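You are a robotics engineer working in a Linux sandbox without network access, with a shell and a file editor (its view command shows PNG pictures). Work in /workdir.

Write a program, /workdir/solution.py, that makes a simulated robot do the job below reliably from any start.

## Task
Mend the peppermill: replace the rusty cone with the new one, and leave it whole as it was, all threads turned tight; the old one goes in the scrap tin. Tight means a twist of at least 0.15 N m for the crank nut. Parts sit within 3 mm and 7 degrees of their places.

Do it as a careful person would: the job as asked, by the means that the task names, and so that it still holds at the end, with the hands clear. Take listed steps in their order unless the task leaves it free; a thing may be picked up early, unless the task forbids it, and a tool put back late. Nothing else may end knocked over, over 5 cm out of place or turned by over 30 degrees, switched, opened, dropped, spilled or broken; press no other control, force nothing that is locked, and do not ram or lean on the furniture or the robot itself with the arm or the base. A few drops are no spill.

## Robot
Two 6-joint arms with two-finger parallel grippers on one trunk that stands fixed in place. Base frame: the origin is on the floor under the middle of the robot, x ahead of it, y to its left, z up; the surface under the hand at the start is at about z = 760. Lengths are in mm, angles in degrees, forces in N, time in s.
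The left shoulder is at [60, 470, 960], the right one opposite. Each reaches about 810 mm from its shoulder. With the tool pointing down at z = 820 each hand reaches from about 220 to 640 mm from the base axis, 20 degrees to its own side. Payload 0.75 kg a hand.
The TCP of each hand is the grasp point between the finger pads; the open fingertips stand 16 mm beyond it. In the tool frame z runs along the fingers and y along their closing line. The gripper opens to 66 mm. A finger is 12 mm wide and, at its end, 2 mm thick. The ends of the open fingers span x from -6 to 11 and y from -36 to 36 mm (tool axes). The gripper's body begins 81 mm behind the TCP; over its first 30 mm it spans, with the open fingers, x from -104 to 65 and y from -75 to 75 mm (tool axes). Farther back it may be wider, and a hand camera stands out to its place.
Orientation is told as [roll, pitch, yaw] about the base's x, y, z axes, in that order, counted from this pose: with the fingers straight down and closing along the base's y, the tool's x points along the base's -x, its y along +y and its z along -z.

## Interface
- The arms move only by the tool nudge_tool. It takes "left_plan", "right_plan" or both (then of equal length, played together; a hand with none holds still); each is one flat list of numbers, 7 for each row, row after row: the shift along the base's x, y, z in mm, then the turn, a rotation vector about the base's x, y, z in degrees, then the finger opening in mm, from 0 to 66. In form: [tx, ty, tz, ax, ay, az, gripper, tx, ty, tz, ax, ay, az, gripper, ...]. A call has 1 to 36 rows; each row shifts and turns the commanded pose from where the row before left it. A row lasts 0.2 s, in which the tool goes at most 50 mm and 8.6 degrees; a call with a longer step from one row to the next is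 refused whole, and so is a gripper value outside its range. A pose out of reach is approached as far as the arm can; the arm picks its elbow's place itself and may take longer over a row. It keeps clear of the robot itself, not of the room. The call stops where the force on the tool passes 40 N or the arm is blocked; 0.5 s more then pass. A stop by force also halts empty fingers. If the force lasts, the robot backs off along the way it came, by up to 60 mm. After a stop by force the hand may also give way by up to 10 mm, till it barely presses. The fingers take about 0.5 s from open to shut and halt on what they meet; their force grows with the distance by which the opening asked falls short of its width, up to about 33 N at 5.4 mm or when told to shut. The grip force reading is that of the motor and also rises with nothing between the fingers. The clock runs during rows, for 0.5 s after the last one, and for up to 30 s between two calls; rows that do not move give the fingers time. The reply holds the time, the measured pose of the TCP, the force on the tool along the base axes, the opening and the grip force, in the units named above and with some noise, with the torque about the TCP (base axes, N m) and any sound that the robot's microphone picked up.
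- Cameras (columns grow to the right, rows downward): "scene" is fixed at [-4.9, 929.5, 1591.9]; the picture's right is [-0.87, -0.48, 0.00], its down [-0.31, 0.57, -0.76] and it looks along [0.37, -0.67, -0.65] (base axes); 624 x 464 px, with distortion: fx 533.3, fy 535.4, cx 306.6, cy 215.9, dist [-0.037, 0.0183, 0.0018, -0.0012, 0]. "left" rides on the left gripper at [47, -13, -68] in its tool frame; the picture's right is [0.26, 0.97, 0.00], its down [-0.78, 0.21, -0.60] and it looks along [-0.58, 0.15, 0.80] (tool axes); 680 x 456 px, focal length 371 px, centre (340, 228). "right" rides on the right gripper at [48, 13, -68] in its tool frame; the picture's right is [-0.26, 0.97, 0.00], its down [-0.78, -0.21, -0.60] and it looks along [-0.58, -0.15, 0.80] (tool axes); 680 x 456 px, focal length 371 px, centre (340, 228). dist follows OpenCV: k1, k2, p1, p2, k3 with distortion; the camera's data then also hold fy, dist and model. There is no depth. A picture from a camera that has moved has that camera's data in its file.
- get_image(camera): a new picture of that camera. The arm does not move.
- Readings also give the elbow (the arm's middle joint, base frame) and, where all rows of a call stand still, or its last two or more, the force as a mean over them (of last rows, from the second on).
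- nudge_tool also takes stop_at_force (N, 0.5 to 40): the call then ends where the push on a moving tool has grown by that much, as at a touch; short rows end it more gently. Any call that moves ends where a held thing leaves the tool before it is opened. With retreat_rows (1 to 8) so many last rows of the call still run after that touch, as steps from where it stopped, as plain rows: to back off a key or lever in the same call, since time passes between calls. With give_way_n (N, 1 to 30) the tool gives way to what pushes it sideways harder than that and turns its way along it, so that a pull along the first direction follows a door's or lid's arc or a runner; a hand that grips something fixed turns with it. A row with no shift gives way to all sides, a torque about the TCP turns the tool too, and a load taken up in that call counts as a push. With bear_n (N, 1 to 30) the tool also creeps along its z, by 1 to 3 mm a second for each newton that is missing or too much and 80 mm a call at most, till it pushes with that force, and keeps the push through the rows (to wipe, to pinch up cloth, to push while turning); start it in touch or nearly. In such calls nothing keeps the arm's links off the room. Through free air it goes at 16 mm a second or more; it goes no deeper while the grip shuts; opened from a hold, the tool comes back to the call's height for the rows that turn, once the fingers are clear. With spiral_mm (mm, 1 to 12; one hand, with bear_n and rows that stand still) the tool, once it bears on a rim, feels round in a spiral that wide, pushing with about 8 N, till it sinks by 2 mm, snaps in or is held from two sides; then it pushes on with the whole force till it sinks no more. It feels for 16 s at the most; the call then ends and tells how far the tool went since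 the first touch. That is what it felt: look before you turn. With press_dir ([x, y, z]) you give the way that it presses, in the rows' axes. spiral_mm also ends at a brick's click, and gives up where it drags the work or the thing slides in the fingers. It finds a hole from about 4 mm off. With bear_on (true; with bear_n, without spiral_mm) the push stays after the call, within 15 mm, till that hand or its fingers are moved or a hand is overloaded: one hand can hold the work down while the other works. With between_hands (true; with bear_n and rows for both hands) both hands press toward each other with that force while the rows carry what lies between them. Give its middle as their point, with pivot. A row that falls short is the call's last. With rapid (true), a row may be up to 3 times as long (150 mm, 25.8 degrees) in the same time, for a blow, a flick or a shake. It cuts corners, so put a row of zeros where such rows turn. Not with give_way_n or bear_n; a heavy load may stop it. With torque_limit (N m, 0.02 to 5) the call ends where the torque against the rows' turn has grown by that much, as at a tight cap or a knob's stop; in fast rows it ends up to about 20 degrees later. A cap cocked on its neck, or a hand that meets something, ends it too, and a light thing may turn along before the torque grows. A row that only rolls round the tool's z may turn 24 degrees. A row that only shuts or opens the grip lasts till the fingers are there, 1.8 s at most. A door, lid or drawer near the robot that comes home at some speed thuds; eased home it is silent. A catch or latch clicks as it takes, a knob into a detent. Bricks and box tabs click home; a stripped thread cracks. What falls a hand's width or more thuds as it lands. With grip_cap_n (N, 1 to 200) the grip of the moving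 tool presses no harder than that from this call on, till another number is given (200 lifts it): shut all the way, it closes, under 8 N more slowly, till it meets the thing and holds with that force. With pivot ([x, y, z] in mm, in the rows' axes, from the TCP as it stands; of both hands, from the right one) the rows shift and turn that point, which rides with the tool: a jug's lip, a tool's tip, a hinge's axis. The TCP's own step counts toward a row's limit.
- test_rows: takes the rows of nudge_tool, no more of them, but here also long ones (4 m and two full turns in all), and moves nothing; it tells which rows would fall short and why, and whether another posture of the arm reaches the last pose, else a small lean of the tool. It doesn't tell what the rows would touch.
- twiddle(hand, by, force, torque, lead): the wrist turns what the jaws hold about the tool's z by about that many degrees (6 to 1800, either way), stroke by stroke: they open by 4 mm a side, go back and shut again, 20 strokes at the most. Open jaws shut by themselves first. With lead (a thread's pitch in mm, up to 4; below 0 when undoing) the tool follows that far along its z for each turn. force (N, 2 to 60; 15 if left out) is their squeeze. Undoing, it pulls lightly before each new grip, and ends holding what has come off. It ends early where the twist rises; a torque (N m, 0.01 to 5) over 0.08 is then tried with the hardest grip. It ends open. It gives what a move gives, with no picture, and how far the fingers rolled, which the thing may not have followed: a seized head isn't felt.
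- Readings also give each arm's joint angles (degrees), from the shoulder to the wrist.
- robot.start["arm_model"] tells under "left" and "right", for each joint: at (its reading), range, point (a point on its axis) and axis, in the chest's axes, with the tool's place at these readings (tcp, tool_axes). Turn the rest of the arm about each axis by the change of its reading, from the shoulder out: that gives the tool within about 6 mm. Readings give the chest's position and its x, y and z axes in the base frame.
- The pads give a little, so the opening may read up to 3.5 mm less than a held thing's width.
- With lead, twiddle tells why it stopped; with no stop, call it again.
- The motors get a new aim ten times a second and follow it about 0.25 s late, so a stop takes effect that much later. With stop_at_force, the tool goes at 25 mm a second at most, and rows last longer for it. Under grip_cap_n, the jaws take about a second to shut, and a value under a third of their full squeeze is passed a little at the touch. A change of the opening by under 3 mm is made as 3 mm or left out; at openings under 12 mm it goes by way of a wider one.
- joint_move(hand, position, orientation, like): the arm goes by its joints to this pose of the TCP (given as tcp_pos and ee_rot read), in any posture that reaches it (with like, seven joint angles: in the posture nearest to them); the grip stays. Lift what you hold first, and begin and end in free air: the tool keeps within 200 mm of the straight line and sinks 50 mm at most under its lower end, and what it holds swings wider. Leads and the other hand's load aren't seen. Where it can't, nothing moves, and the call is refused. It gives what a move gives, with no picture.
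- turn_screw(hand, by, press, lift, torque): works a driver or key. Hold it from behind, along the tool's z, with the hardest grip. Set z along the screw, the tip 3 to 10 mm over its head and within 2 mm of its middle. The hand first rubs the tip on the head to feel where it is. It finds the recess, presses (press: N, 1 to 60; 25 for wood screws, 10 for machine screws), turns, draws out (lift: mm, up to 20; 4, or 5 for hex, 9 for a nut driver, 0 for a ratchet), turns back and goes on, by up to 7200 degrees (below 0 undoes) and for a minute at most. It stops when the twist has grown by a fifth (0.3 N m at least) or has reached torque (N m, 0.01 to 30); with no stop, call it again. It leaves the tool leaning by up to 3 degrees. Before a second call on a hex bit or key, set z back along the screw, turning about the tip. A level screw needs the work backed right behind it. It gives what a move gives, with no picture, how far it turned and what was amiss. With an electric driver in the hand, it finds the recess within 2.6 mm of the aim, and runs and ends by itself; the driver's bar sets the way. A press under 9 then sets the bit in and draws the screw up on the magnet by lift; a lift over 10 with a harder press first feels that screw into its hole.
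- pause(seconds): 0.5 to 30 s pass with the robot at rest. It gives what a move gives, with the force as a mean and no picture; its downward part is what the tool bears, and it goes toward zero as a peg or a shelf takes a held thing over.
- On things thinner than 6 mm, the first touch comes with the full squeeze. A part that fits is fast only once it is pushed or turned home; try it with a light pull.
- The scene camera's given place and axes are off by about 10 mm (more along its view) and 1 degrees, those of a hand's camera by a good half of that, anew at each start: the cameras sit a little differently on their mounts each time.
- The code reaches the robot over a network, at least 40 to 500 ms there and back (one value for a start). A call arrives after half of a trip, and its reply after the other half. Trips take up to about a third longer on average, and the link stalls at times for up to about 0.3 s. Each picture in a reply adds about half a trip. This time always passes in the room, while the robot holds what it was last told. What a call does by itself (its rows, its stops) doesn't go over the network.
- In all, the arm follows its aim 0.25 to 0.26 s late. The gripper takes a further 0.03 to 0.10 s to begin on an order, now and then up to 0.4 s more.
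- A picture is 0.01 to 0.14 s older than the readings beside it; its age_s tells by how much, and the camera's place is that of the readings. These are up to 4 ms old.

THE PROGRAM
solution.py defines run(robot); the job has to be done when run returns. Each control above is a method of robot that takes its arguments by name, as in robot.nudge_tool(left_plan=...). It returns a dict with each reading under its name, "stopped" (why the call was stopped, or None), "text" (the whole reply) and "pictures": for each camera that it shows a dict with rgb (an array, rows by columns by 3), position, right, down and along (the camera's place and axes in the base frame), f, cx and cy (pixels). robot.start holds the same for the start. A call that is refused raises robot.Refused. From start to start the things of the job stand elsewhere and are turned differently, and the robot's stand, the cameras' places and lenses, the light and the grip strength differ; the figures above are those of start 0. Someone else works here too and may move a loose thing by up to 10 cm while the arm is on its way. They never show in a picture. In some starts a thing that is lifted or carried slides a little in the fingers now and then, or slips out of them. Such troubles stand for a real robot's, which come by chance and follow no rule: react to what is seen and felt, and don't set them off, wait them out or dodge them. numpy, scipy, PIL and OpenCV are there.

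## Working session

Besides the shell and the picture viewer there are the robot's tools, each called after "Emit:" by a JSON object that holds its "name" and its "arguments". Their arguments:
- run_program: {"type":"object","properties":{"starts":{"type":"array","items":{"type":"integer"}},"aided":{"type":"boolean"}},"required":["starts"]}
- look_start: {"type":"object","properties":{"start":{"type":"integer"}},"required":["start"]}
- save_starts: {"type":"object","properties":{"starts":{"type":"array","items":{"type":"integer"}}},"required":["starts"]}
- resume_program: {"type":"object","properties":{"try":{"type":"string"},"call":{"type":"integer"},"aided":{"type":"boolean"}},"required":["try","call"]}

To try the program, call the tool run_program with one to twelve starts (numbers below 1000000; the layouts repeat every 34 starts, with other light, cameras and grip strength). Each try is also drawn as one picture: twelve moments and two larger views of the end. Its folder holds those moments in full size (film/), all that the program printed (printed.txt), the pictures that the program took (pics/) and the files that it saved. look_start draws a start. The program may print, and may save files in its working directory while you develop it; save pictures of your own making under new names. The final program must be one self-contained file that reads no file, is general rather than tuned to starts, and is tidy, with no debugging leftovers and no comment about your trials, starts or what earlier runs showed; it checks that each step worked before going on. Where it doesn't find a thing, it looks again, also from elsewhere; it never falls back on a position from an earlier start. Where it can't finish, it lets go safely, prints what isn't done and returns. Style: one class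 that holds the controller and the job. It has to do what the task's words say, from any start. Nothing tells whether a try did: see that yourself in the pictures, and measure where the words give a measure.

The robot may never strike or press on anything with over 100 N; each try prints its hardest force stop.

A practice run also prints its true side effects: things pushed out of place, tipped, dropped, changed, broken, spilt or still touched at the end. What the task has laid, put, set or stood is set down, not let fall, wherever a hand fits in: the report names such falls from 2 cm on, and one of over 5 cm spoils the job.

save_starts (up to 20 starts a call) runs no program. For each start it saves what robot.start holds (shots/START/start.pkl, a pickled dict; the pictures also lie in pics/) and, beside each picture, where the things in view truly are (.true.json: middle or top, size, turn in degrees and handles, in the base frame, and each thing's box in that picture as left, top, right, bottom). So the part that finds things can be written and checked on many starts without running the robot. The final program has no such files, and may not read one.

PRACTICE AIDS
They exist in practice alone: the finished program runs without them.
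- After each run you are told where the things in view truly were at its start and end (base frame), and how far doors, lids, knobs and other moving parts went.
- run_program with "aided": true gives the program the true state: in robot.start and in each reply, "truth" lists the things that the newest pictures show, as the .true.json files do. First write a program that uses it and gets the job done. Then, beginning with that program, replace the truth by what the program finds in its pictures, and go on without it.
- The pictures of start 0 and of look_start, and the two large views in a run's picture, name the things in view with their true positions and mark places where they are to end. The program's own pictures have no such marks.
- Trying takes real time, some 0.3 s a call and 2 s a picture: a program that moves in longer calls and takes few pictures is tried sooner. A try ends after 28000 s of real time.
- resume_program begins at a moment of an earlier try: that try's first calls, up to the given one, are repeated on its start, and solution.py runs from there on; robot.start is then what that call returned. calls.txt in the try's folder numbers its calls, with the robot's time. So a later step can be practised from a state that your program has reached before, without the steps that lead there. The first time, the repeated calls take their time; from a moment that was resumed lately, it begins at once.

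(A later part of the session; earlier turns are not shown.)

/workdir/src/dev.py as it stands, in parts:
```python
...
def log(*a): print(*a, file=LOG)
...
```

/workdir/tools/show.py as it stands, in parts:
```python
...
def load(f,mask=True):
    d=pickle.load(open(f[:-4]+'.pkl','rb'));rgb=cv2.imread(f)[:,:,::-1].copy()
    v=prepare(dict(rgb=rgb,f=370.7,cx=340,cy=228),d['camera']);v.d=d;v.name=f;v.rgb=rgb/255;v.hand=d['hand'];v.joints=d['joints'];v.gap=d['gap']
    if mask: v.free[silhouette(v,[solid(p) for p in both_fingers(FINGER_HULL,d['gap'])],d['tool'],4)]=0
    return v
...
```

Emit:
{"name": "run_program", "arguments": {"starts": [100,101,102,103,104,105,106,107,108,109], "aided": false}}

```text
start 100: the program ran to its end; ended at 1205 s after 721 calls; force stops 0; side effects: none; picture: runs/043_start100/film.png
truly, at the start (base frame, mm): peppermill middle [437.0, 92.0, 851.0], turned -85.0 degrees; brass hopper middle [443.0, 93.0, 868.0], turned -85.0 degrees; hopper lid middle [443.0, 93.0, 906.0], turned -85.0 degrees; mill crank middle [446.0, 59.0, 938.0], turned -85.0 degrees; crank nut middle [443.0, 93.0, 940.0], turned -85.0 degrees; scrap top [496.0, -163.0, 764.0], turned -97.0 degrees; scrap tin middle [496.0, -163.0, 772.0], turned -97.0 degrees; tea towel middle [550.0, 959.0, 761.0], its own corners [[425.0, 1195.0, 761.0], [376.0, 775.0, 761.0], [668.0, 732.0, 767.0], [718.0, 1149.0, 761.0]], 100% lying open
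truly, at the end (base frame, mm): peppermill middle [436.0, 101.0, 851.0], turned -89.0 degrees; brass hopper middle [443.0, 101.0, 868.0], turned -88.0 degrees; hopper lid middle [442.0, 101.0, 906.0], turned 0.0 degrees; mill crank middle [440.0, 68.0, 938.0], turned -93.0 degrees; crank nut middle [442.0, 101.0, 940.0], turned 114.0 degrees; rusty cone middle [501.0, -159.0, 783.0], turned -61.0 degrees; spares board middle [462.0, 420.0, 771.0], turned -104.0 degrees; scrap tin middle [496.0, -163.0, 772.0], turned -97.0 degrees
The peppermill is mended.

start 101: the program ran to its end; ended at 1134 s after 663 calls; force stops 0; side effects: none; picture: runs/043_start101/film.png
truly, at the start (base frame, mm): peppermill middle [431.0, 163.0, 851.0], turned -102.0 degrees; new cone middle [352.0, 401.0, 789.0], turned -108.0 degrees; brass hopper middle [436.0, 161.0, 868.0], turned -102.0 degrees; hopper lid middle [436.0, 161.0, 906.0], turned -102.0 degrees; mill crank middle [429.0, 129.0, 938.0], turned -102.0 degrees; crank nut middle [436.0, 161.0, 940.0], turned -102.0 degrees; scrap top [378.0, -157.0, 764.0], turned -94.0 degrees; scrap tin middle [378.0, -157.0, 772.0], turned -94.0 degrees; spares board middle [395.0, 357.0, 771.0], turned -96.0 degrees; peppermill leaflet middle [660.0, 139.0, 893.0], turned -88.0 degrees
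truly, at the end (base frame, mm): peppermill middle [431.0, 168.0, 851.0], turned -105.0 degrees; brass hopper middle [438.0, 166.0, 868.0], turned -59.0 degrees; hopper lid middle [438.0, 166.0, 906.0], turned 30.0 degrees; mill crank middle [426.0, 135.0, 938.0], turned -110.0 degrees; crank nut middle [437.0, 166.0, 940.0], turned -161.0 degrees; rusty cone middle [381.0, -156.0, 783.0], turned -156.0 degrees; scrap top [378.0, -157.0, 764.0], turned -94.0 degrees; spares board middle [395.0, 357.0, 771.0], turned -96.0 degrees; scrap tin middle [378.0, -157.0, 772.0], turned -94.0 degrees
truly, parts that move: nutcracker lever turns from 0 (shut) to 100 (open) degrees: 100 at the start, 100 to 100 on the way, 100 at the end
The peppermill is mended.

start 102: the program ran to its end; ended at 1350 s after 765 calls; force stops 0; side effects: none; picture: runs/043_start102/film.png
truly, at the start (base frame, mm): peppermill middle [426.0, 93.0, 851.0], turned -118.0 degrees; new cone middle [419.0, 365.0, 789.0], turned -161.0 degrees; brass hopper middle [431.0, 90.0, 868.0], turned -118.0 degrees; hopper lid middle [431.0, 90.0, 906.0], turned -118.0 degrees; mill crank middle [415.0, 60.0, 938.0], turned -118.0 degrees; crank nut middle [431.0, 90.0, 940.0], turned -118.0 degrees; scrap top [457.0, -158.0, 764.0], turned -125.0 degrees; spares board middle [400.0, 325.0, 771.0], turned -98.0 degrees; scrap tin middle [457.0, -158.0, 772.0], turned -125.0 degrees
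truly, at the end (base frame, mm): peppermill middle [424.0, 99.0, 851.0], turned -121.0 degrees; brass hopper middle [430.0, 96.0, 868.0], turned -106.0 degrees; hopper lid middle [429.0, 96.0, 906.0], turned -121.0 degrees; mill crank middle [411.0, 69.0, 938.0], turned -124.0 degrees; crank nut middle [429.0, 96.0, 940.0], turned 34.0 degrees; rusty cone middle [460.0, -160.0, 783.0], turned -170.0 degrees; scrap top [457.0, -158.0, 764.0], turned -125.0 degrees; spares board middle [400.0, 325.0, 771.0], turned -98.0 degrees; scrap tin middle [457.0, -158.0, 772.0], turned -125.0 degrees
The peppermill is mended.

start 103: the program ran to its end; ended at 1201 s after 675 calls; force stops 0; side effects: none; picture: runs/043_start103/film.png
truly, at the start (base frame, mm): peppermill middle [404.0, 128.0, 851.0], turned -84.0 degrees; new cone middle [467.0, 307.0, 789.0], turned 153.0 degrees; brass hopper middle [410.0, 128.0, 868.0], turned -84.0 degrees; hopper lid middle [410.0, 128.0, 906.0], turned -84.0 degrees; mill crank middle [413.0, 95.0, 938.0], turned -84.0 degrees; crank nut middle [410.0, 128.0, 940.0], turned -84.0 degrees; scrap top [465.0, -164.0, 764.0], turned -102.0 degrees; spares board middle [445.0, 308.0, 771.0], turned -115.0 degrees; scrap tin middle [465.0, -164.0, 772.0], turned -102.0 degrees; peppermill leaflet middle [708.0, 115.0, 893.0], turned -88.0 degrees
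truly, at the end (base frame, mm): peppermill middle [402.0, 132.0, 851.0], turned -84.0 degrees; brass hopper middle [408.0, 132.0, 868.0], turned -129.0 degrees; hopper lid middle [407.0, 133.0, 906.0], turned -85.0 degrees; mill crank middle [408.0, 99.0, 938.0], turned -89.0 degrees; crank nut middle [407.0, 132.0, 940.0], turned 153.0 degrees; rusty cone middle [471.0, -161.0, 783.0], turned -101.0 degrees; scrap top [465.0, -164.0, 764.0], turned -102.0 degrees; spares board middle [443.0, 309.0, 771.0], turned -115.0 degrees; scrap tin middle [465.0, -164.0, 772.0], turned -102.0 degrees
The peppermill is mended.

start 104: the program ran to its end; ended at 1441 s after 877 calls; force stops 0; side effects: none; picture: runs/043_start104/film.png
truly, at the start (base frame, mm): peppermill middle [469.0, 76.0, 851.0], turned -99.0 degrees; new cone middle [538.0, 358.0, 789.0], turned -33.0 degrees; brass hopper middle [475.0, 75.0, 868.0], turned -99.0 degrees; hopper lid middle [475.0, 75.0, 906.0], turned -99.0 degrees; mill crank middle [469.0, 42.0, 938.0], turned -99.0 degrees; crank nut middle [475.0, 75.0, 940.0], turned -99.0 degrees; scrap top [507.0, -222.0, 764.0], turned -91.0 degrees; scrap tin middle [507.0, -222.0, 772.0], turned -91.0 degrees; spares board middle [518.0, 311.0, 771.0], turned -72.0 degrees
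truly, at the end (base frame, mm): peppermill middle [467.0, 82.0, 851.0], turned -103.0 degrees; brass hopper middle [473.0, 80.0, 868.0], turned -60.0 degrees; hopper lid middle [473.0, 80.0, 906.0], turned -103.0 degrees; mill crank middle [463.0, 49.0, 938.0], turned -107.0 degrees; crank nut middle [473.0, 81.0, 940.0], turned 86.0 degrees; rusty cone middle [514.0, -221.0, 783.0], turned -83.0 degrees; scrap top [507.0, -222.0, 764.0], turned -91.0 degrees; spares board middle [519.0, 311.0, 771.0], turned -72.0 degrees; scrap tin middle [507.0, -222.0, 772.0], turned -91.0 degrees
truly, parts that move: nutcracker lever turns from 0 (shut) to 100 (open) degrees: 100 at the start, 100 to 100 on the way, 100 at the end
The peppermill is mended.

start 105: the program ran to its end; ended at 1158 s after 687 calls; force stops 0; side effects: none; picture: runs/043_start105/film.png
truly, at the start (base frame, mm): peppermill middle [359.0, 61.0, 851.0], turned -65.0 degrees; new cone middle [350.0, 351.0, 789.0], turned -43.0 degrees; brass hopper middle [365.0, 64.0, 868.0], turned -65.0 degrees; hopper lid middle [365.0, 64.0, 906.0], turned -65.0 degrees; mill crank middle [379.0, 34.0, 938.0], turned -65.0 degrees; crank nut middle [365.0, 64.0, 940.0], turned -65.0 degrees; scrap top [416.0, -183.0, 764.0], turned -79.0 degrees; spares board middle [400.0, 316.0, 771.0], turned -84.0 degrees; scrap tin middle [416.0, -183.0, 772.0], turned -79.0 degrees; peppermill leaflet middle [656.0, 98.0, 893.0], turned -94.0 degrees
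truly, at the end (base frame, mm): peppermill middle [361.0, 68.0, 851.0], turned -75.0 degrees; brass hopper middle [367.0, 70.0, 868.0], turned -30.0 degrees; hopper lid middle [367.0, 70.0, 906.0], turned -90.0 degrees; mill crank middle [373.0, 37.0, 938.0], turned -79.0 degrees; crank nut middle [366.0, 70.0, 940.0], turned 132.0 degrees; rusty cone middle [417.0, -183.0, 783.0], turned -117.0 degrees; scrap top [416.0, -183.0, 764.0], turned -79.0 degrees; spares board middle [400.0, 316.0, 771.0], turned -84.0 degrees; scrap tin middle [416.0, -183.0, 772.0], turned -79.0 degrees
The peppermill is mended.

start 106: the program ran to its end; ended at 1584 s after 851 calls; force stops 0; side effects: none; picture: runs/043_start106/film.png
truly, at the start (base frame, mm): peppermill middle [454.0, 97.0, 851.0], turned -77.0 degrees; new cone middle [419.0, 223.0, 774.0], turned 125.0 degrees; brass hopper middle [460.0, 98.0, 868.0], turned -77.0 degrees; hopper lid middle [460.0, 98.0, 906.0], turned -77.0 degrees; mill crank middle [467.0, 66.0, 938.0], turned -77.0 degrees; crank nut middle [460.0, 98.0, 940.0], turned -77.0 degrees; scrap top [533.0, -218.0, 764.0], turned -87.0 degrees; spares board middle [501.0, 281.0, 771.0], turned -76.0 degrees; scrap tin middle [533.0, -218.0, 772.0], turned -87.0 degrees
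truly, at the end (base frame, mm): peppermill middle [448.0, 106.0, 851.0], turned -80.0 degrees; brass hopper middle [454.0, 107.0, 868.0], turned 171.0 degrees; hopper lid middle [454.0, 107.0, 906.0], turned -80.0 degrees; mill crank middle [457.0, 74.0, 938.0], turned -85.0 degrees; crank nut middle [454.0, 107.0, 940.0], turned 136.0 degrees; rusty cone middle [541.0, -217.0, 783.0], turned 88.0 degrees; scrap top [533.0, -218.0, 764.0], turned -87.0 degrees; spares board middle [501.0, 281.0, 771.0], turned -76.0 degrees; scrap tin middle [533.0, -218.0, 772.0], turned -87.0 degrees
truly, parts that move: nutcracker lever turns from 0 (shut) to 100 (open) degrees: 100 at the start, 100 to 100 on the way, 100 at the end
Setback: the hand cannot reach into the tin.
The peppermill is mended.

start 107: the program ran to its end; ended at 1638 s after 824 calls; force stops 0; side effects: none; picture: runs/043_start107/film.png
truly, at the start (base frame, mm): peppermill middle [389.0, 73.0, 851.0], turned -91.0 degrees; new cone middle [366.0, 365.0, 774.0], turned -82.0 degrees; brass hopper middle [395.0, 73.0, 868.0], turned -91.0 degrees; hopper lid middle [395.0, 73.0, 906.0], turned -91.0 degrees; mill crank middle [395.0, 39.0, 938.0], turned -91.0 degrees; crank nut middle [395.0, 73.0, 940.0], turned -91.0 degrees; scrap top [465.0, -162.0, 764.0], turned -102.0 degrees; spares board middle [458.0, 363.0, 771.0], turned -80.0 degrees; scrap tin middle [465.0, -162.0, 772.0], turned -102.0 degrees
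truly, at the end (base frame, mm): peppermill middle [397.0, 79.0, 851.0], turned -101.0 degrees; brass hopper middle [403.0, 78.0, 868.0], turned -99.0 degrees; hopper lid middle [403.0, 78.0, 906.0], turned -102.0 degrees; mill crank middle [394.0, 46.0, 938.0], turned -104.0 degrees; crank nut middle [403.0, 78.0, 940.0], turned 70.0 degrees; rusty cone middle [468.0, -159.0, 783.0], turned -119.0 degrees; scrap top [465.0, -162.0, 764.0], turned -102.0 degrees; spares board middle [458.0, 363.0, 771.0], turned -80.0 degrees; scrap tin middle [465.0, -162.0, 772.0], turned -102.0 degrees
truly, parts that move: nutcracker lever turns from 0 (shut) to 100 (open) degrees: 100 at the start, 100 to 100 on the way, 100 at the end
Setback: the old cone is not where it was.
The peppermill is mended.

start 108: the program ran to its end; ended at 1254 s after 720 calls; force stops 0; side effects: none; picture: runs/043_start108/film.png
truly, at the start (base frame, mm): peppermill middle [331.0, 85.0, 851.0], turned -96.0 degrees; new cone middle [305.0, 269.0, 774.0], turned 41.0 degrees; brass hopper middle [337.0, 84.0, 868.0], turned -96.0 degrees; hopper lid middle [337.0, 84.0, 906.0], turned -96.0 degrees; mill crank middle [334.0, 51.0, 938.0], turned -96.0 degrees; crank nut middle [337.0, 84.0, 940.0], turned -96.0 degrees; scrap top [395.0, -211.0, 764.0], turned -101.0 degrees; spares board middle [398.0, 279.0, 771.0], turned -93.0 degrees; scrap tin middle [395.0, -211.0, 772.0], turned -101.0 degrees; peppermill leaflet middle [664.0, 57.0, 893.0], turned -93.0 degrees
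truly, at the end (base frame, mm): peppermill middle [332.0, 91.0, 851.0], turned -98.0 degrees; brass hopper middle [338.0, 90.0, 868.0], turned -97.0 degrees; hopper lid middle [338.0, 91.0, 906.0], turned -98.0 degrees; mill crank middle [331.0, 58.0, 938.0], turned -101.0 degrees; crank nut middle [338.0, 90.0, 940.0], turned 128.0 degrees; rusty cone middle [397.0, -210.0, 783.0], turned -95.0 degrees; scrap top [395.0, -211.0, 764.0], turned -101.0 degrees; scrap tin middle [395.0, -211.0, 772.0], turned -101.0 degrees; spares board middle [398.0, 279.0, 771.0], turned -93.0 degrees
truly, parts that move: nutcracker lever turns from 0 (shut) to 100 (open) degrees: 100 at the start, 100 to 100 on the way, 100 at the end; coffee mill crank turns from 0 (shut) to 360 (open) degrees: 0 at the start, 0 to 0 on the way, 0 at the end
The peppermill is mended.

start 109: the program ran to its end; ended at 1390 s after 783 calls; force stops 0; side effects: none; picture: runs/043_start109/film.png
truly, at the start (base frame, mm): peppermill middle [393.0, 119.0, 851.0], turned -63.0 degrees; new cone middle [361.0, 359.0, 789.0], turned 61.0 degrees; brass hopper middle [398.0, 122.0, 868.0], turned -63.0 degrees; hopper lid middle [398.0, 122.0, 906.0], turned -63.0 degrees; mill crank middle [413.0, 92.0, 938.0], turned -63.0 degrees; crank nut middle [398.0, 122.0, 940.0], turned -63.0 degrees; scrap top [427.0, -130.0, 764.0], turned -70.0 degrees; scrap tin middle [427.0, -130.0, 772.0], turned -70.0 degrees; spares board middle [390.0, 378.0, 771.0], turned -68.0 degrees
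truly, at the end (base frame, mm): peppermill middle [393.0, 127.0, 851.0], turned -65.0 degrees; brass hopper middle [399.0, 130.0, 868.0], turned -62.0 degrees; hopper lid middle [399.0, 129.0, 906.0], turned -80.0 degrees; mill crank middle [410.0, 98.0, 938.0], turned -69.0 degrees; crank nut middle [398.0, 130.0, 940.0], turned -121.0 degrees; rusty cone middle [431.0, -125.0, 783.0], turned -22.0 degrees; scrap top [427.0, -130.0, 764.0], turned -70.0 degrees; spares board middle [390.0, 378.0, 771.0], turned -68.0 degrees; scrap tin middle [427.0, -130.0, 772.0], turned -70.0 degrees
Setback: stopped in row 8 (left hand): the held thing left the tool; the commanded pose is now the measured one.
Setback: the crank lies askew in the fingers.
Setback: the crank lies askew in the fingers.
The peppermill is mended.
```

```bash
cd /workdir && for s in 100 101 102 103 104 105 106 107 108 109; do echo "== $s"; grep -E "TROUBLE|EXC|stopped" runs/043_start$s/log.txt | cut -c1-160; grep "moments" runs/043_start$s/log.txt | tail -2 | cut -c1-140; grep -c " nut  " runs/043_start$s/log.txt; grep -E "shaft nut" runs/043_start$s/log.txt | tail -1; done
```

```text
== 100
#695 moments 0.00 13 10 12 8 15 14 12 9 11 16 10 16 14 15 12 12 22 28
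#714 moments 2.89 8 0 -8 6 19 27 25 33 39
24
#699 shaft nut 0.54 [-0.2 -0.3 -0.5  0.5  0.2  0.1]
== 101
#634 moments 0.00 16 12 13 15 11 14 11 13 14 11 12 10 14 12 10 9 13 23
#656 moments 2.52 13 20 22 23 33 26 23 17 8 8 -10 1
21
#638 shaft nut 0.44 [-0.4  0.4 -0.2 -0.3  0.  -0. ]
== 102
#711 moments 0.00 6 11 10 9 11 9 13 10 9 11 10 10 13 12 11 11 11 22
#758 moments 2.72 14 16 22 26 24 26 18 20 7 4 1 12
28
#715 shaft nut 0.48 [-0.5  0.5 -0.2 -0.3 -0.2 -0. ]
== 103
#657 moments 0.00 10 14 16 11 13 11 12 11 12 12 12 11 12 10 10 13 21 34
#668 moments 0.50 27 33 34
23
#661 shaft nut 0.56 [ 0.2 -0.5  0.4  0.3  0.4 -0. ]
== 104
#851 moments 0.00 5 11 13 15 12 10 11 14 12 12 14 11 9 11 12 12 22 25
#870 moments 3.29 15 8 -21 -5 4 19 21 25 27 31 34 34
29
#855 shaft nut 0.51 [-0.2  0.3 -0.5 -0.5  0.1 -0. ]
== 105
#665 moments 0.00 12 13 13 10 9 14 12 11 11 14 14 9 11 10 12 10 11 26
#680 moments 1.56 12 16 20 26 25 33 35
21
#669 shaft nut 0.57 [-0.3  0.1 -0.2 -0.4  0.1 -0. ]
== 106
#382 TROUBLE the hand cannot reach into the tin
#824 moments 3.73 14 10 2 -6 -3 13 9 25
#844 moments 3.57 29 31 27 22 15 9 6 1 -17
25
#828 shaft nut 0.49 [ 0.5 -0.3 -0.4  0.4  0.8  0. ]
== 107
#388 TROUBLE the old cone is not where it was
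#798 moments 0.00 10 10 9 8 13 12 9 12 9 8 12 10 13 7 10 4 18 27
#817 moments 1.89 7 21 21 26 31 41
25
#802 shaft nut 0.54 [-0.1  0.3 -0.4  0.2  0.4 -0.1]
== 108
#692 moments 0.00 6 10 10 9 10 10 9 11 7 7 11 8 10 10 12 10 18 25
#713 moments 2.73 18 1 7 -3 14 24 25 31 37
22
#696 shaft nut 0.53 [-0.1  0.  -1.3  0.   0.1 -0. ]
== 109
  #267 nudge_tool ['stopped in row 8 (left hand): the held thing left the tool; the commanded pose is now the measured one']
#268 TROUBLE stopped in row 8 (left hand): the held thing left the tool; the commanded pose is now the measured one
#496 TROUBLE the crank lies askew in the fingers
#525 TROUBLE the crank lies askew in the fingers
#751 moments 0.00 9 12 10 12 13 11 13 15 9 12 8 13 12 9 6 8 14 29
#776 moments 0.64 20 30 36 38
22
#755 shaft nut 0.53 [-0.3  0.1 -0.1 -0.2  0.   0. ]
```

View /workdir/runs/043_start109/film.png

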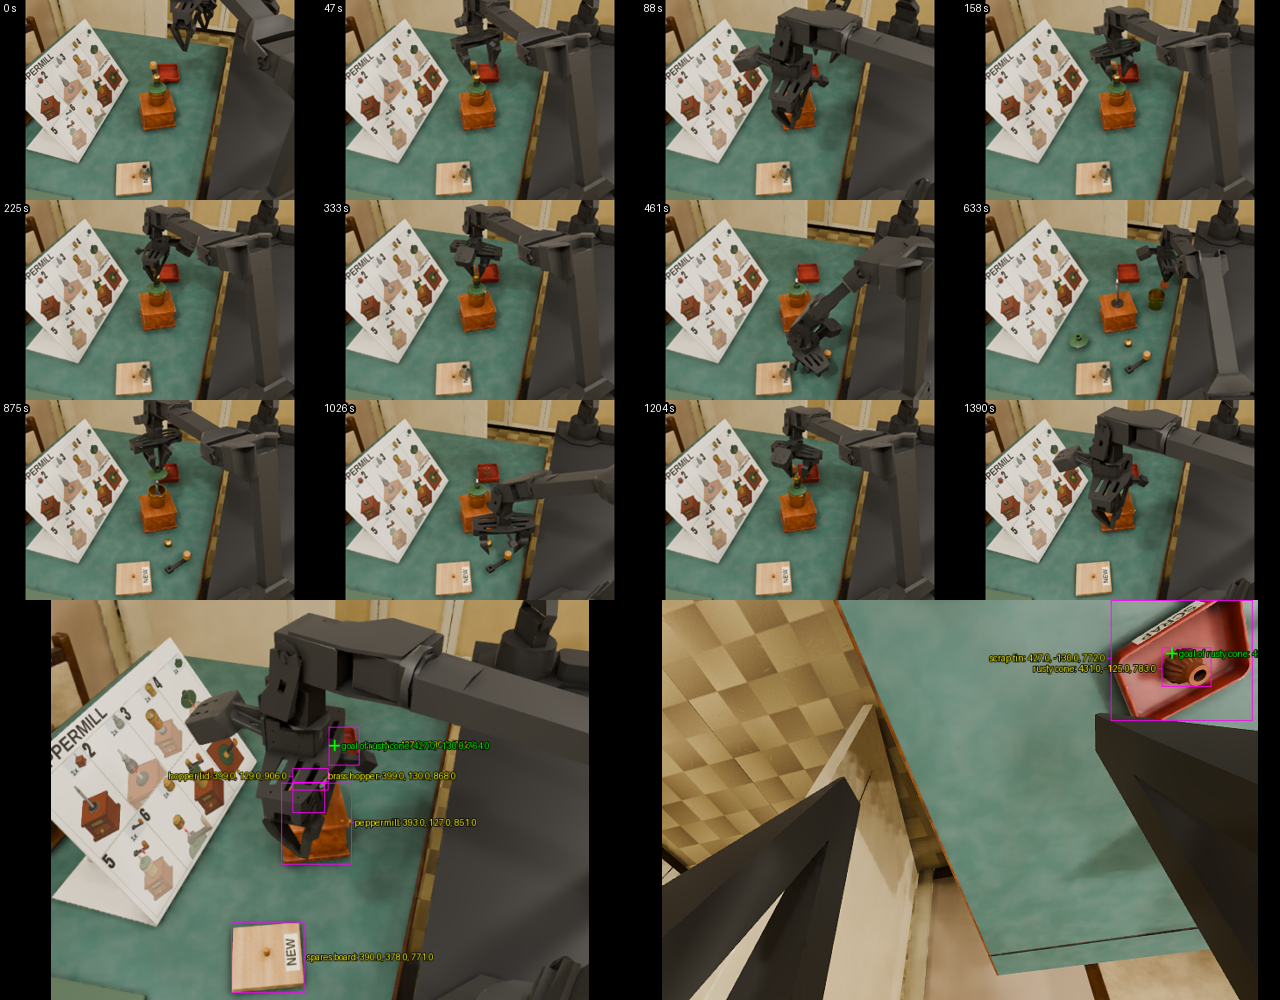

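```bash
cd /workdir && cat > tools/t13.py <<'EOF'
import pickle, sys, numpy as np
for s in sys.argv[1:]:
    calls = pickle.load(open(f'runs/{s}/calls.pkl','rb'))
    L = open(f'runs/{s}/log.txt').read().split('\n')
    ms = [int(l.split()[0][1:]) for l in L if ' moments ' in l and l.startswith('#')]
    end = ms[-1]
    print('==', s)
    for n,k,a,r in calls:
        if end-14 <= n <= end+2:
            print(n, k[:5], 'j6 %.1f' % r['left_joint angles'][-1], 'M', r['left_moment'], 'F', r['left_ft_force'], 'gap', r['left_finger_gap'], 'gf', r['left_grip_force'], 'p', r['left_tcp_pos'])
EOF
python3 tools/t13.py 043_start101 043_start102 043_start106 043_start103
```

```text
== 043_start101
642 nudge j6 43.9 M [-0.04, -0.15, 0.0] F [-3.5, 2.5, -1.9] gap 40.0 gf 0.0 p [436.3, 164.4, 953.0]
643 nudge j6 43.9 M [0.06, -0.14, 0.01] F [-7.7, 6.0, 0.0] gap 22.3 gf 33.1 p [436.0, 164.7, 953.1]
644 nudge j6 43.9 M [0.12, 0.2, -0.01] F [4.1, -3.7, 14.6] gap 22.3 gf 32.7 p [436.3, 164.6, 952.8]
645 nudge j6 40.5 M [0.15, -0.15, 0.25] F [1.4, -1.6, 12.4] gap 22.3 gf 32.9 p [436.3, 164.6, 952.8]
646 nudge j6 36.9 M [0.11, 0.06, 0.32] F [1.2, -2.3, 12.8] gap 22.3 gf 32.9 p [436.3, 164.6, 952.8]
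647 nudge j6 32.8 M [0.16, 0.09, 0.34] F [2.9, -3.8, 13.3] gap 22.3 gf 32.5 p [436.3, 164.6, 952.8]
648 nudge j6 28.9 M [0.03, -0.17, 0.35] F [-2.7, 0.9, 10.4] gap 22.3 gf 32.7 p [436.2, 164.6, 952.8]
649 nudge j6 25.0 M [0.07, 0.02, 0.45] F [1.9, -2.4, 11.7] gap 22.7 gf 33.4 p [436.3, 164.5, 952.7]
650 nudge j6 21.0 M [0.09, 0.12, 0.38] F [2.1, -3.2, 12.1] gap 22.7 gf 33.5 p [436.3, 164.4, 952.4]
651 nudge j6 17.0 M [0.08, 0.1, 0.35] F [2.0, -2.4, 10.6] gap 23.0 gf 33.0 p [436.3, 164.4, 952.1]
652 nudge j6 12.7 M [0.11, 0.08, 0.29] F [2.2, -2.1, 10.8] gap 23.0 gf 33.6 p [436.2, 164.4, 951.6]
653 nudge j6 8.3 M [0.08, 0.03, 0.2] F [0.2, -2.4, 9.4] gap 22.7 gf 32.7 p [436.2, 164.4, 951.2]
654 nudge j6 4.5 M [0.06, 0.08, 0.2] F [3.0, -2.4, 11.4] gap 22.3 gf 33.1 p [436.1, 164.3, 951.1]
655 nudge j6 0.4 M [-0.05, -0.08, 0.02] F [1.1, -1.5, 9.6] gap 22.0 gf 33.1 p [436.0, 164.5, 950.7]
656 nudge j6 -3.5 M [0.02, 0.05, 0.13] F [1.5, -1.6, 10.0] gap 21.6 gf 32.9 p [435.6, 164.8, 950.6]
657 nudge j6 -3.7 M [0.0, -0.21, -0.04] F [-3.3, 1.8, 0.8] gap 21.2 gf 33.1 p [435.6, 164.9, 950.6]
658 nudge j6 -3.7 M [-0.02, -0.14, 0.03] F [-4.0, 3.7, -2.3] gap 40.3 gf 0.0 p [434.7, 165.4, 950.6]
== 043_start102
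744 nudge j6 59.5 M [-0.05, -0.05, -0.01] F [-2.6, 4.2, -2.7] gap 39.6 gf 0.0 p [429.7, 99.1, 952.7]
745 nudge j6 59.5 M [-0.1, 0.01, 0.0] F [-2.4, 1.9, 1.3] gap 22.6 gf 32.6 p [429.8, 99.2, 952.8]
746 nudge j6 59.5 M [-0.16, -0.18, 0.06] F [-7.3, 6.8, 8.4] gap 22.6 gf 32.8 p [430.0, 99.2, 952.7]
747 nudge j6 56.0 M [-0.02, -0.2, 0.25] F [-5.5, 5.2, 8.1] gap 22.6 gf 33.3 p [430.0, 99.2, 952.7]
748 nudge j6 52.2 M [0.02, -0.18, 0.26] F [-5.8, 4.8, 8.2] gap 22.6 gf 33.2 p [430.0, 99.2, 952.6]
749 nudge j6 48.2 M [0.01, -0.18, 0.33] F [-6.4, 5.8, 8.0] gap 22.6 gf 32.4 p [430.0, 99.2, 952.6]
750 nudge j6 44.2 M [0.06, -0.09, 0.37] F [-0.5, -2.2, 11.2] gap 22.6 gf 32.4 p [430.1, 99.1, 952.6]
751 nudge j6 40.3 M [0.02, 0.08, 0.35] F [5.0, -4.4, 14.4] gap 22.6 gf 32.8 p [430.1, 99.1, 952.5]
752 nudge j6 36.2 M [0.08, -0.04, 0.37] F [0.1, -0.9, 10.7] gap 22.8 gf 32.9 p [430.1, 99.1, 952.2]
753 nudge j6 32.1 M [0.05, -0.09, 0.28] F [-0.7, 0.0, 9.9] gap 22.8 gf 33.1 p [430.0, 99.0, 951.8]
754 nudge j6 28.0 M [0.02, -0.06, 0.31] F [1.3, -3.1, 10.1] gap 22.8 gf 32.7 p [430.0, 99.0, 951.4]
755 nudge j6 24.0 M [0.04, 0.02, 0.18] F [0.1, -2.1, 11.0] gap 22.6 gf 33.2 p [430.3, 98.8, 951.0]
756 nudge j6 19.8 M [-0.01, -0.11, 0.14] F [-2.2, 1.7, 7.9] gap 22.4 gf 32.7 p [430.2, 98.8, 950.6]
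757 nudge j6 15.6 M [0.03, -0.18, 0.12] F [-3.3, 3.0, 6.7] gap 21.8 gf 32.6 p [429.9, 99.1, 950.6]
758 nudge j6 12.0 M [0.0, 0.1, 0.22] F [2.1, -4.4, 10.2] gap 21.2 gf 33.1 p [429.9, 99.0, 950.1]
759 nudge j6 11.9 M [-0.18, -0.1, 0.05] F [-1.2, 1.5, 0.4] gap 21.2 gf 33.2 p [429.8, 98.9, 950.1]
760 nudge j6 11.9 M [-0.04, -0.08, 0.0] F [-1.8, 1.7, -1.9] gap 40.2 gf 0.0 p [429.9, 99.4, 950.2]
== 043_start106
830 nudge j6 64.2 M [-0.05, 0.06, 0.04] F [-6.6, 6.4, -2.9] gap 40.5 gf 0.1 p [455.0, 103.4, 954.1]
831 nudge j6 64.2 M [0.1, 0.04, -0.02] F [4.7, -6.6, 2.2] gap 40.5 gf 0.0 p [456.1, 103.0, 954.4]
832 nudge j6 64.2 M [0.11, 0.0, -0.03] F [-1.3, 0.9, 0.0] gap 40.5 gf 0.0 p [455.0, 104.5, 952.3]
833 nudge j6 64.2 M [-0.02, -0.08, 0.05] F [-8.3, 7.1, -3.6] gap 40.5 gf 0.0 p [454.7, 104.6, 953.8]
834 nudge j6 64.2 M [-0.23, -0.06, 0.01] F [-5.5, 5.7, 0.1] gap 22.4 gf 32.6 p [454.8, 104.7, 953.9]
835 nudge j6 64.2 M [-0.08, -0.03, 0.02] F [-6.2, 5.5, 9.5] gap 22.4 gf 32.4 p [454.9, 104.7, 953.8]
836 nudge j6 61.2 M [-0.17, -0.03, 0.42] F [-5.6, 4.3, 9.3] gap 22.4 gf 32.0 p [454.9, 104.7, 953.8]
837 nudge j6 57.3 M [-0.12, -0.04, 0.44] F [-4.0, 3.6, 9.0] gap 22.4 gf 32.3 p [454.9, 104.7, 953.7]
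838 nudge j6 53.2 M [-0.06, 0.03, 0.4] F [-4.2, 3.5, 9.2] gap 22.8 gf 31.3 p [455.1, 104.9, 953.1]
839 nudge j6 49.0 M [0.01, 0.05, 0.35] F [1.3, -2.6, 12.6] gap 22.8 gf 32.4 p [455.1, 104.8, 952.6]
840 nudge j6 44.9 M [-0.18, -0.02, 0.28] F [-6.0, 5.4, 7.5] gap 22.8 gf 32.0 p [455.0, 104.8, 952.0]
841 nudge j6 40.5 M [0.0, 0.09, 0.22] F [3.8, -4.1, 11.5] gap 22.8 gf 32.1 p [455.0, 104.7, 951.5]
842 nudge j6 36.8 M [-0.01, 0.14, 0.19] F [3.8, -5.1, 14.5] gap 22.8 gf 32.1 p [455.1, 104.4, 951.0]
843 nudge j6 32.7 M [0.02, 0.01, 0.14] F [1.5, -1.3, 9.8] gap 22.4 gf 32.5 p [455.0, 104.4, 950.7]
844 nudge j6 28.3 M [-0.04, -0.08, -0.04] F [-3.8, 4.8, 7.5] gap 21.8 gf 32.1 p [454.8, 104.8, 950.3]
845 nudge j6 28.1 M [-0.18, -0.14, -0.07] F [-5.8, 5.1, -0.3] gap 21.8 gf 31.8 p [454.7, 104.8, 950.3]
846 nudge j6 28.1 M [-0.12, -0.05, -0.03] F [-5.7, 6.5, -2.3] gap 39.4 gf 0.1 p [454.5, 105.1, 950.4]
== 043_start103
654 nudge j6 136.4 M [0.03, -0.04, -0.01] F [-1.4, 0.2, 0.7] gap 21.4 gf 33.0 p [410.3, 133.9, 952.9]
655 nudge j6 122.3 M [-0.02, 0.07, 0.13] F [-0.3, 0.7, -0.2] gap 21.4 gf 33.2 p [410.3, 133.9, 952.9]
656 nudge j6 107.4 M [-0.01, 0.14, 0.21] F [-0.9, 1.2, -0.2] gap 21.4 gf 32.9 p [410.4, 133.9, 952.9]
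657 nudge j6 92.6 M [0.0, -0.03, 0.34] F [-2.9, 2.1, 0.5] gap 21.4 gf 32.9 p [410.4, 133.9, 952.8]
658 nudge j6 92.2 M [0.09, 0.04, -0.18] F [-1.6, 1.5, 0.3] gap 21.4 gf 33.2 p [410.4, 133.9, 952.8]
659 nudge j6 92.4 M [0.02, 0.04, -0.12] F [-1.1, 1.8, -0.8] gap 40.3 gf 0.1 p [410.5, 133.9, 952.9]
660 nudge j6 44.3 M [0.09, 0.07, 0.11] F [1.7, -1.5, 0.4] gap 40.3 gf 0.2 p [411.6, 134.8, 953.0]Traceback (most recent call last):
  File "/workdir/tools/t13.py", line 10, in <module>
    print(n, k[:5], 'j6 %.1f' % r['left_joint angles'][-1], 'M', r['left_moment'], 'F', r['left_ft_force'], 'gap', r['left_finger_gap'], 'gf', r['left_grip_force'], 'p', r['left_tcp_pos'])
                                ~^^^^^^^^^^^^^^^^^^^^^
KeyError: 'left_joint angles'
```

```bash
cd /workdir && cat > tools/t13.py <<'EOF'
import pickle, sys, numpy as np
for s in sys.argv[1:]:
    calls = {n: r for n,k,a,r in pickle.load(open(f'runs/{s}/calls.pkl','rb')) if 'left_joint angles' in r}
    L = [l for l in open(f'runs/{s}/log.txt').read().split('\n') if l.startswith('#') and (' moments ' in l or ' nut  ' in l)]
    print('==', s)
    for l in L[:5] + L[-6:]:
        n = int(l.split()[0][1:]); r = calls[n]
        print('  ', n, l.split()[1], 'j6 %.1f' % r['left_joint angles'][-1], 'phase %.0f' % ((r['left_joint angles'][-1] + 22.5) % 45 - 22.5), 'gap', r['left_finger_gap'], ' '.join(l.split()[3:][-12:]) if 'moments' in l else '')
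EOF
python3 tools/t13.py 043_start101 043_start102 043_start104 043_start106 043_start108; python3 - <<'EOF'
import pickle
s=pickle.load(open('/workdir/shots/0/start.pkl','rb'))
m=s['arm_model']['left']; print(m['axis'][-1], m['tool_axes'], m['range'])
EOF
```

```text
== 043_start101
   62 nut j6 0.2 phase 0 gap 22.0 
   64 moments j6 24.4 phase -21 gap 21.2 -15
   78 nut j6 -20.0 phase -20 gap 21.6 
   80 moments j6 19.2 phase 19 gap 21.6 -13
   89 nut j6 -131.1 phase 4 gap 22.7 
   588 nut j6 138.8 phase 4 gap 22.0 
   606 moments j6 -130.6 phase 4 gap 22.0 9 12 15 16 13 12 16 12 10 8 11 11
   616 nut j6 139.1 phase 4 gap 22.0 
   634 moments j6 -129.9 phase 5 gap 22.0 11 13 14 11 12 10 14 12 10 9 13 23
   643 nut j6 43.9 phase -1 gap 22.3 
   656 moments j6 -3.5 phase -4 gap 21.6 13 20 22 23 33 26 23 17 8 8 -10 1
== 043_start102
   62 nut j6 0.0 phase 0 gap 21.8 
   64 moments j6 24.5 phase -20 gap 21.8 -13
   72 nut j6 -27.7 phase 17 gap 21.6 
   74 moments j6 11.8 phase 12 gap 21.6 -12
   82 nut j6 -137.9 phase -3 gap 22.6 
   707 nut j6 131.9 phase -3 gap 21.4 
   711 moments j6 72.7 phase -17 gap 21.4 13 10 9 11 10 10 13 12 11 11 11 22
   725 nut j6 59.5 phase 14 gap 22.6 
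   737 nut j6 59.5 phase 14 gap 22.6 
   745 nut j6 59.5 phase 14 gap 22.6 
   758 moments j6 12.0 phase 12 gap 21.2 14 16 22 26 24 26 18 20 7 4 1 12
== 043_start104
   63 nut j6 0.0 phase 0 gap 22.8 
   65 moments j6 24.1 phase -21 gap 21.3 -24
   71 nut j6 -19.2 phase -19 gap 21.3 
   78 nut j6 -19.2 phase -19 gap 21.6 
   80 moments j6 20.1 phase 20 gap 21.6 -12
   824 nut j6 139.7 phase 5 gap 21.6 
   842 moments j6 -129.2 phase 6 gap 21.6 10 11 14 12 12 14 11 9 11 12 12 22
   850 nut j6 139.6 phase 5 gap 21.6 
   851 moments j6 125.9 phase -9 gap 21.6 11 14 12 12 14 11 9 11 12 12 22 25
   857 nut j6 59.4 phase 14 gap 22.8 
   870 moments j6 12.7 phase 13 gap 21.6 15 8 -21 -5 4 19 21 25 27 31 34 34
== 043_start106
   97 nut j6 -0.1 phase -0 gap 22.4 
   99 moments j6 24.0 phase -21 gap 22.1 -14
   106 nut j6 -21.9 phase -22 gap 21.8 
   115 nut j6 -21.9 phase -22 gap 21.8 
   117 moments j6 17.2 phase 17 gap 21.8 -10
   807 nut j6 137.1 phase 2 gap 21.4 
   808 moments j6 123.1 phase -12 gap 21.4 15 13 14 11 12 12 13 12 10 9 22 28
   815 nut j6 58.9 phase 14 gap 22.8 
   824 moments j6 27.7 phase -17 gap 21.4 14 10 2 -6 -3 13 9 25
   834 nut j6 64.2 phase 19 gap 22.4 
   844 moments j6 28.3 phase -17 gap 21.8 29 31 27 22 15 9 6 1 -17
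== 043_start108
   86 nut j6 0.4 phase 0 gap 22.8 
   88 moments j6 24.9 phase -20 gap 22.8 -14
   95 nut j6 -19.7 phase -20 gap 22.8 
   97 moments j6 19.5 phase 20 gap 22.8 -11
   104 nut j6 -129.6 phase 5 gap 21.6 
   663 nut j6 140.5 phase 6 gap 21.6 
   681 moments j6 -128.9 phase 6 gap 21.6 10 9 11 7 7 11 8 10 10 12 10 18
   691 nut j6 140.4 phase 5 gap 21.6 
   692 moments j6 126.4 phase -9 gap 21.6 9 11 7 7 11 8 10 10 12 10 18 25
   703 nut j6 59.2 phase 14 gap 22.8 
   713 moments j6 24.5 phase -20 gap 21.3 18 1 7 -3 14 24 25 31 37
[0.019, 0.0189, 0.9996] [[-0.9998, -0.002, 0.0182], [-0.0023, 0.9998, -0.0189], [-0.0182, -0.0189, -0.9997]] [[-175.0, 175.0], [-104.0, 70.0], [0.0, 0.0], [2.0, 178.0], [-175.0, 175.0], [-105.0, 126.0], [-175.0, 175.0]]
```

```bash
cd /workdir && grep -B14 -A14 "TROUBLE" runs/043_start106/log.txt | cut -c1-150; echo ======; awk -F'[# ]' '$2>=255 && $2<=300 || $2>=470 && $2<=560' runs/043_start109/log.txt | cut -c1-150; python3 - <<'EOF'
import pickle,glob,numpy as np
out=[]
for f in sorted(glob.glob('/workdir/runs/04[03]_start*/calls.pkl')+glob.glob('/workdir/runs/03[5-9]_start*/calls.pkl')):
    c=pickle.load(open(f,'rb')); g=[r['left_grip_force'] for n,k,a,r in c if r.get('left_grip_force',0)>10 and 20<r['left_finger_gap']<24]
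    if g: out.append(round(float(np.median(g))))
print(out)
EOF
```

```text
#328 down hopper 0.00 err [ 1.3  0.7 -0.5  0.2 -0.3  0. ] F [0.9, 0.4, 4.0] gap 58.5
== saved 331 {'old cone': 0.0} 21:04:12
#334 mill  0.35 [-0.8  0.5  0.9  0.1  0.1 -0.2]
#345 closed old cone 0.00 err [ 0.1 -0.3  0.9  0.2 -0.1 -0.1] F [-1.2, 1.1, 0.2] gap 17.0
#347 mill  0.52 [-0.4  0.1 -0.2  0.1  0.   0. ]
#349 grip old cone 0.38 [-0.2 -0.   1.9  0.2 -0.5 -3.2]
#351 grip old cone 0.38 [-0.  -0.   0.  -0.2  0.  -0.1]
#355 down old cone 0.00 err [ 0.7 -1.4  0.9 -0.4 -0.3  0. ] F [-0.7, 0.6, 4.4] gap 17.0
== saved 358 {} 21:04:58
#364 tin  0.38 [ 520.4 -230.4  753.5] yaw 91 tilt 1
#369 examine old cone 0.40 [342.7 -14.6 757.2] yaw -94 tilt 1
#372 hover old cone 0.35 [342.5 -15.4 759.3] yaw -94 tilt 0
#380 closed old cone 0.00 err [ 0.1 -1.6  1.2 -0.7 -0.3  0.4] F [-1.1, -2.8, 0.0] gap 18.0
#382 grip old cone 0.40 [ 0.4 -1.1  0.1  0.3 -0.5  0.3]
#382 TROUBLE the hand cannot reach into the tin
== saved 382  21:05:36
#384 grip old cone 0.46 [-0.2  0.2 -0.2  0.2  0.1 -0.6]
#389 down old cone 2.41 err [ 0.7  0.6  2.4  0.2 -0.2 -0. ] F [-4.6, -5.3, 10.2] gap 18.0
#397 mill  0.51 [ 0.3 -0.2  1.2  0.1  0.1  0.1]
== saved 397 {} 21:06:05
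#403 tin  0.50 [ 518.5 -231.3  755.7] yaw 91 tilt 2
#408 examine old cone 0.41 [372.3 -57.  757.9] yaw 35 tilt 1
#411 hover old cone 0.34 [372.6 -57.5 759.6] yaw 35 tilt 0
#416 closed old cone 0.00 err [ 0.5  0.8 -1.8 -0.  -0.3  0. ] F [6.1, 8.0, 1.7] gap 17.0
#418 grip old cone 0.39 [ 0.5  1.2 -0.2 -0.3 -0.1  0.1]
#420 grip old cone 0.45 [ 0.1  0.1 -0.   0.2 -0.  -0.1]
#423 down old cone 0.00 err [ 0.  -1.7 -0.1 -0.1 -0.   0.2] F [-7.0, -3.9, 5.4] gap 17.0
#431 examine old cone 0.33 [ 526.1 -232.2  763.4] yaw 75 tilt 1
#436 tin  0.54 [ 517.8 -231.4  757. ] yaw 91 tilt 3
======
#264 closed hopper 0.00 err [-0.4 -0.1 -1.3  0.2  0.1 -0.1] F [-3.8, 4.2, -0.4] gap 58.6
#266 mill  0.58 [-0.1 -1.7 -0.3 -0.5 -0.   0. ]
#268 TROUBLE stopped in row 8 (left hand): the held thing left the tool; the commanded pose is now the measured one
#274 mill  0.31 [-1.9  0.   2.2 -0.3  0.1 -0.2]
#276 shaft hopper 0.60 [-0.1 -0.5 -1.6  0.5  0.4 -0. ]
#276 mill  0.50 [ 0.6 -0.7 -1.1  0.1  0.2  0.5]
#276 shaft hopper 0.61 [-0.3  0.  -1.3 -0.   0.1  0. ]
#279 mill  0.62 [-0.7  0.8 -0.8  0.   0.1 -0.3]
#291 closed hopper 0.00 err [ 0.9 -0.1  0.2  0.2 -0.4  0. ] F [0.2, 0.3, -0.2] gap 58.6
#293 mill  0.66 [-0.1 -1.1  0.  -0.3  0.2 -0.1]
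#295 grip hopper 0.63 [ 0.6  0.4 -0.2 -0.2 -0.5  0.5]
#297 grip hopper 0.67 [-0.4  1.2 -3.8  2.   0.9  0. ]
#300 down hopper 0.00 err [-1.6 -0.5 -1.1  0.2  0.1 -0.2] F [-2.7, 5.0, 3.1] gap 58.3
#474 examine crank 0.60 [298.6 316.7 759.3] yaw -128 tilt 1
#477 hover crank 0.45 [298.7 317.9 759.2] yaw -128 tilt 0
#484 closed crank 0.00 err [-0.8  0.2 -1.3  0.  -0.1 -0.1] F [0.5, 0.1, 0.1] gap 19.2
#486 grip crank 0.55 [-0.5  0.5 -0.5 -0.6  0.   0.1]
#488 grip crank 0.54 [-0.7  0.4 -0.5  1.2  2.9  0.4]
#488 mill  0.69 [-0.6  0.9 -0.2  0.   0.  -0.4]
#491 aimed crank 0.00 err [-0.2 -0.5  0.7 -0.4  0.2  0.1] F [-2.2, 3.1, -2.5] gap 19.2
#494 lowered crank 5.75 err [ 0.8  0.2  5.7 -0.3 -0.3 -0.1] F [-0.4, -0.5, 13.1] gap 19.2
#496 grip crank 0.53 [-0.4  0.2 -0.4 -0.8  1.   0.2]
#496 mill  0.66 [0.1 0.1 0.1 0.  0.1 0.2]
#496 TROUBLE the crank lies askew in the fingers
#498 grip crank 0.56 [ 0.1 -0.2  0.3  0.6 -1.5 -0.4]
#501 down crank 0.00 err [ 0.9  0.2 -0.9 -0.  -0.2  0. ] F [-1.1, -0.1, 4.3] gap 19.2
#508 mill  0.48 [-0.8 -1.   0.8 -0.2  0.3 -0.4]
#513 examine crank 0.60 [295.5 314.  759.5] yaw -129 tilt 1
#516 hover crank 0.45 [295.6 315.3 759.3] yaw -129 tilt 0
#521 closed crank 0.00 err [ 0.1 -0.6 -0.6 -0.1 -0.2 -0.4] F [2.1, -1.1, 1.3] gap 19.2
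#523 grip crank 0.56 [ 0.5 -0.3 -0.3 -0.7 -0.  -0.5]
#525 grip crank 0.54 [-0.5  0.1 -0.6 -1.   1.6  0.2]
#525 mill  0.69 [ 0.2  0.6 -0.8  0.1 -0.   0.1]
#525 TROUBLE the crank lies askew in the fingers
#527 grip crank 0.56 [ 0.1  0.   0.  -0.3 -0.5 -0.1]
#530 down crank 0.00 err [ 1.3 -0.2 -0.6  0.  -0.2  0. ] F [0.5, 1.9, 4.7] gap 19.2
#537 mill  0.47 [-1.1 -0.9  0.8 -0.2  0.3 -0.3]
#542 examine crank 0.58 [296.3 313.6 759.2] yaw -130 tilt 1
#545 hover crank 0.45 [296.6 314.8 759.2] yaw -130 tilt 0
#550 closed crank 0.00 err [-0.1  0.3 -1.6  0.1  0.2  0.1] F [1.5, -0.7, 4.4] gap 19.2
#552 grip crank 0.56 [-0.1  0.2 -0.1 -0.7  0.   0.3]
#554 grip crank 0.54 [-0.6  0.3 -0.5  0.8  2.6  0.3]
#554 mill  0.67 [-0.1  0.5 -0.6  0.1  0.1  0.3]
#557 aimed crank 0.00 err [ 0.1  0.1 -1.5 -0.   0.4 -0.1] F [-0.8, 1.9, -1.7] gap 19.2
#560 lowered crank 0.00 err [ 0.1  0.6 -0.4  0.   0.1  0.1] F [-0.2, 0.1, 2.9] gap 19.2
[31, 33, 33, 33, 33, 31, 33, 33, 33, 33, 33, 30, 30, 33, 31, 28, 32, 33, 28, 33, 33, 32, 33, 33, 33, 33, 27, 33, 30, 33, 33, 33, 33, 33, 27, 33, 33, 33, 33, 32, 31, 32, 32, 33, 33]
```

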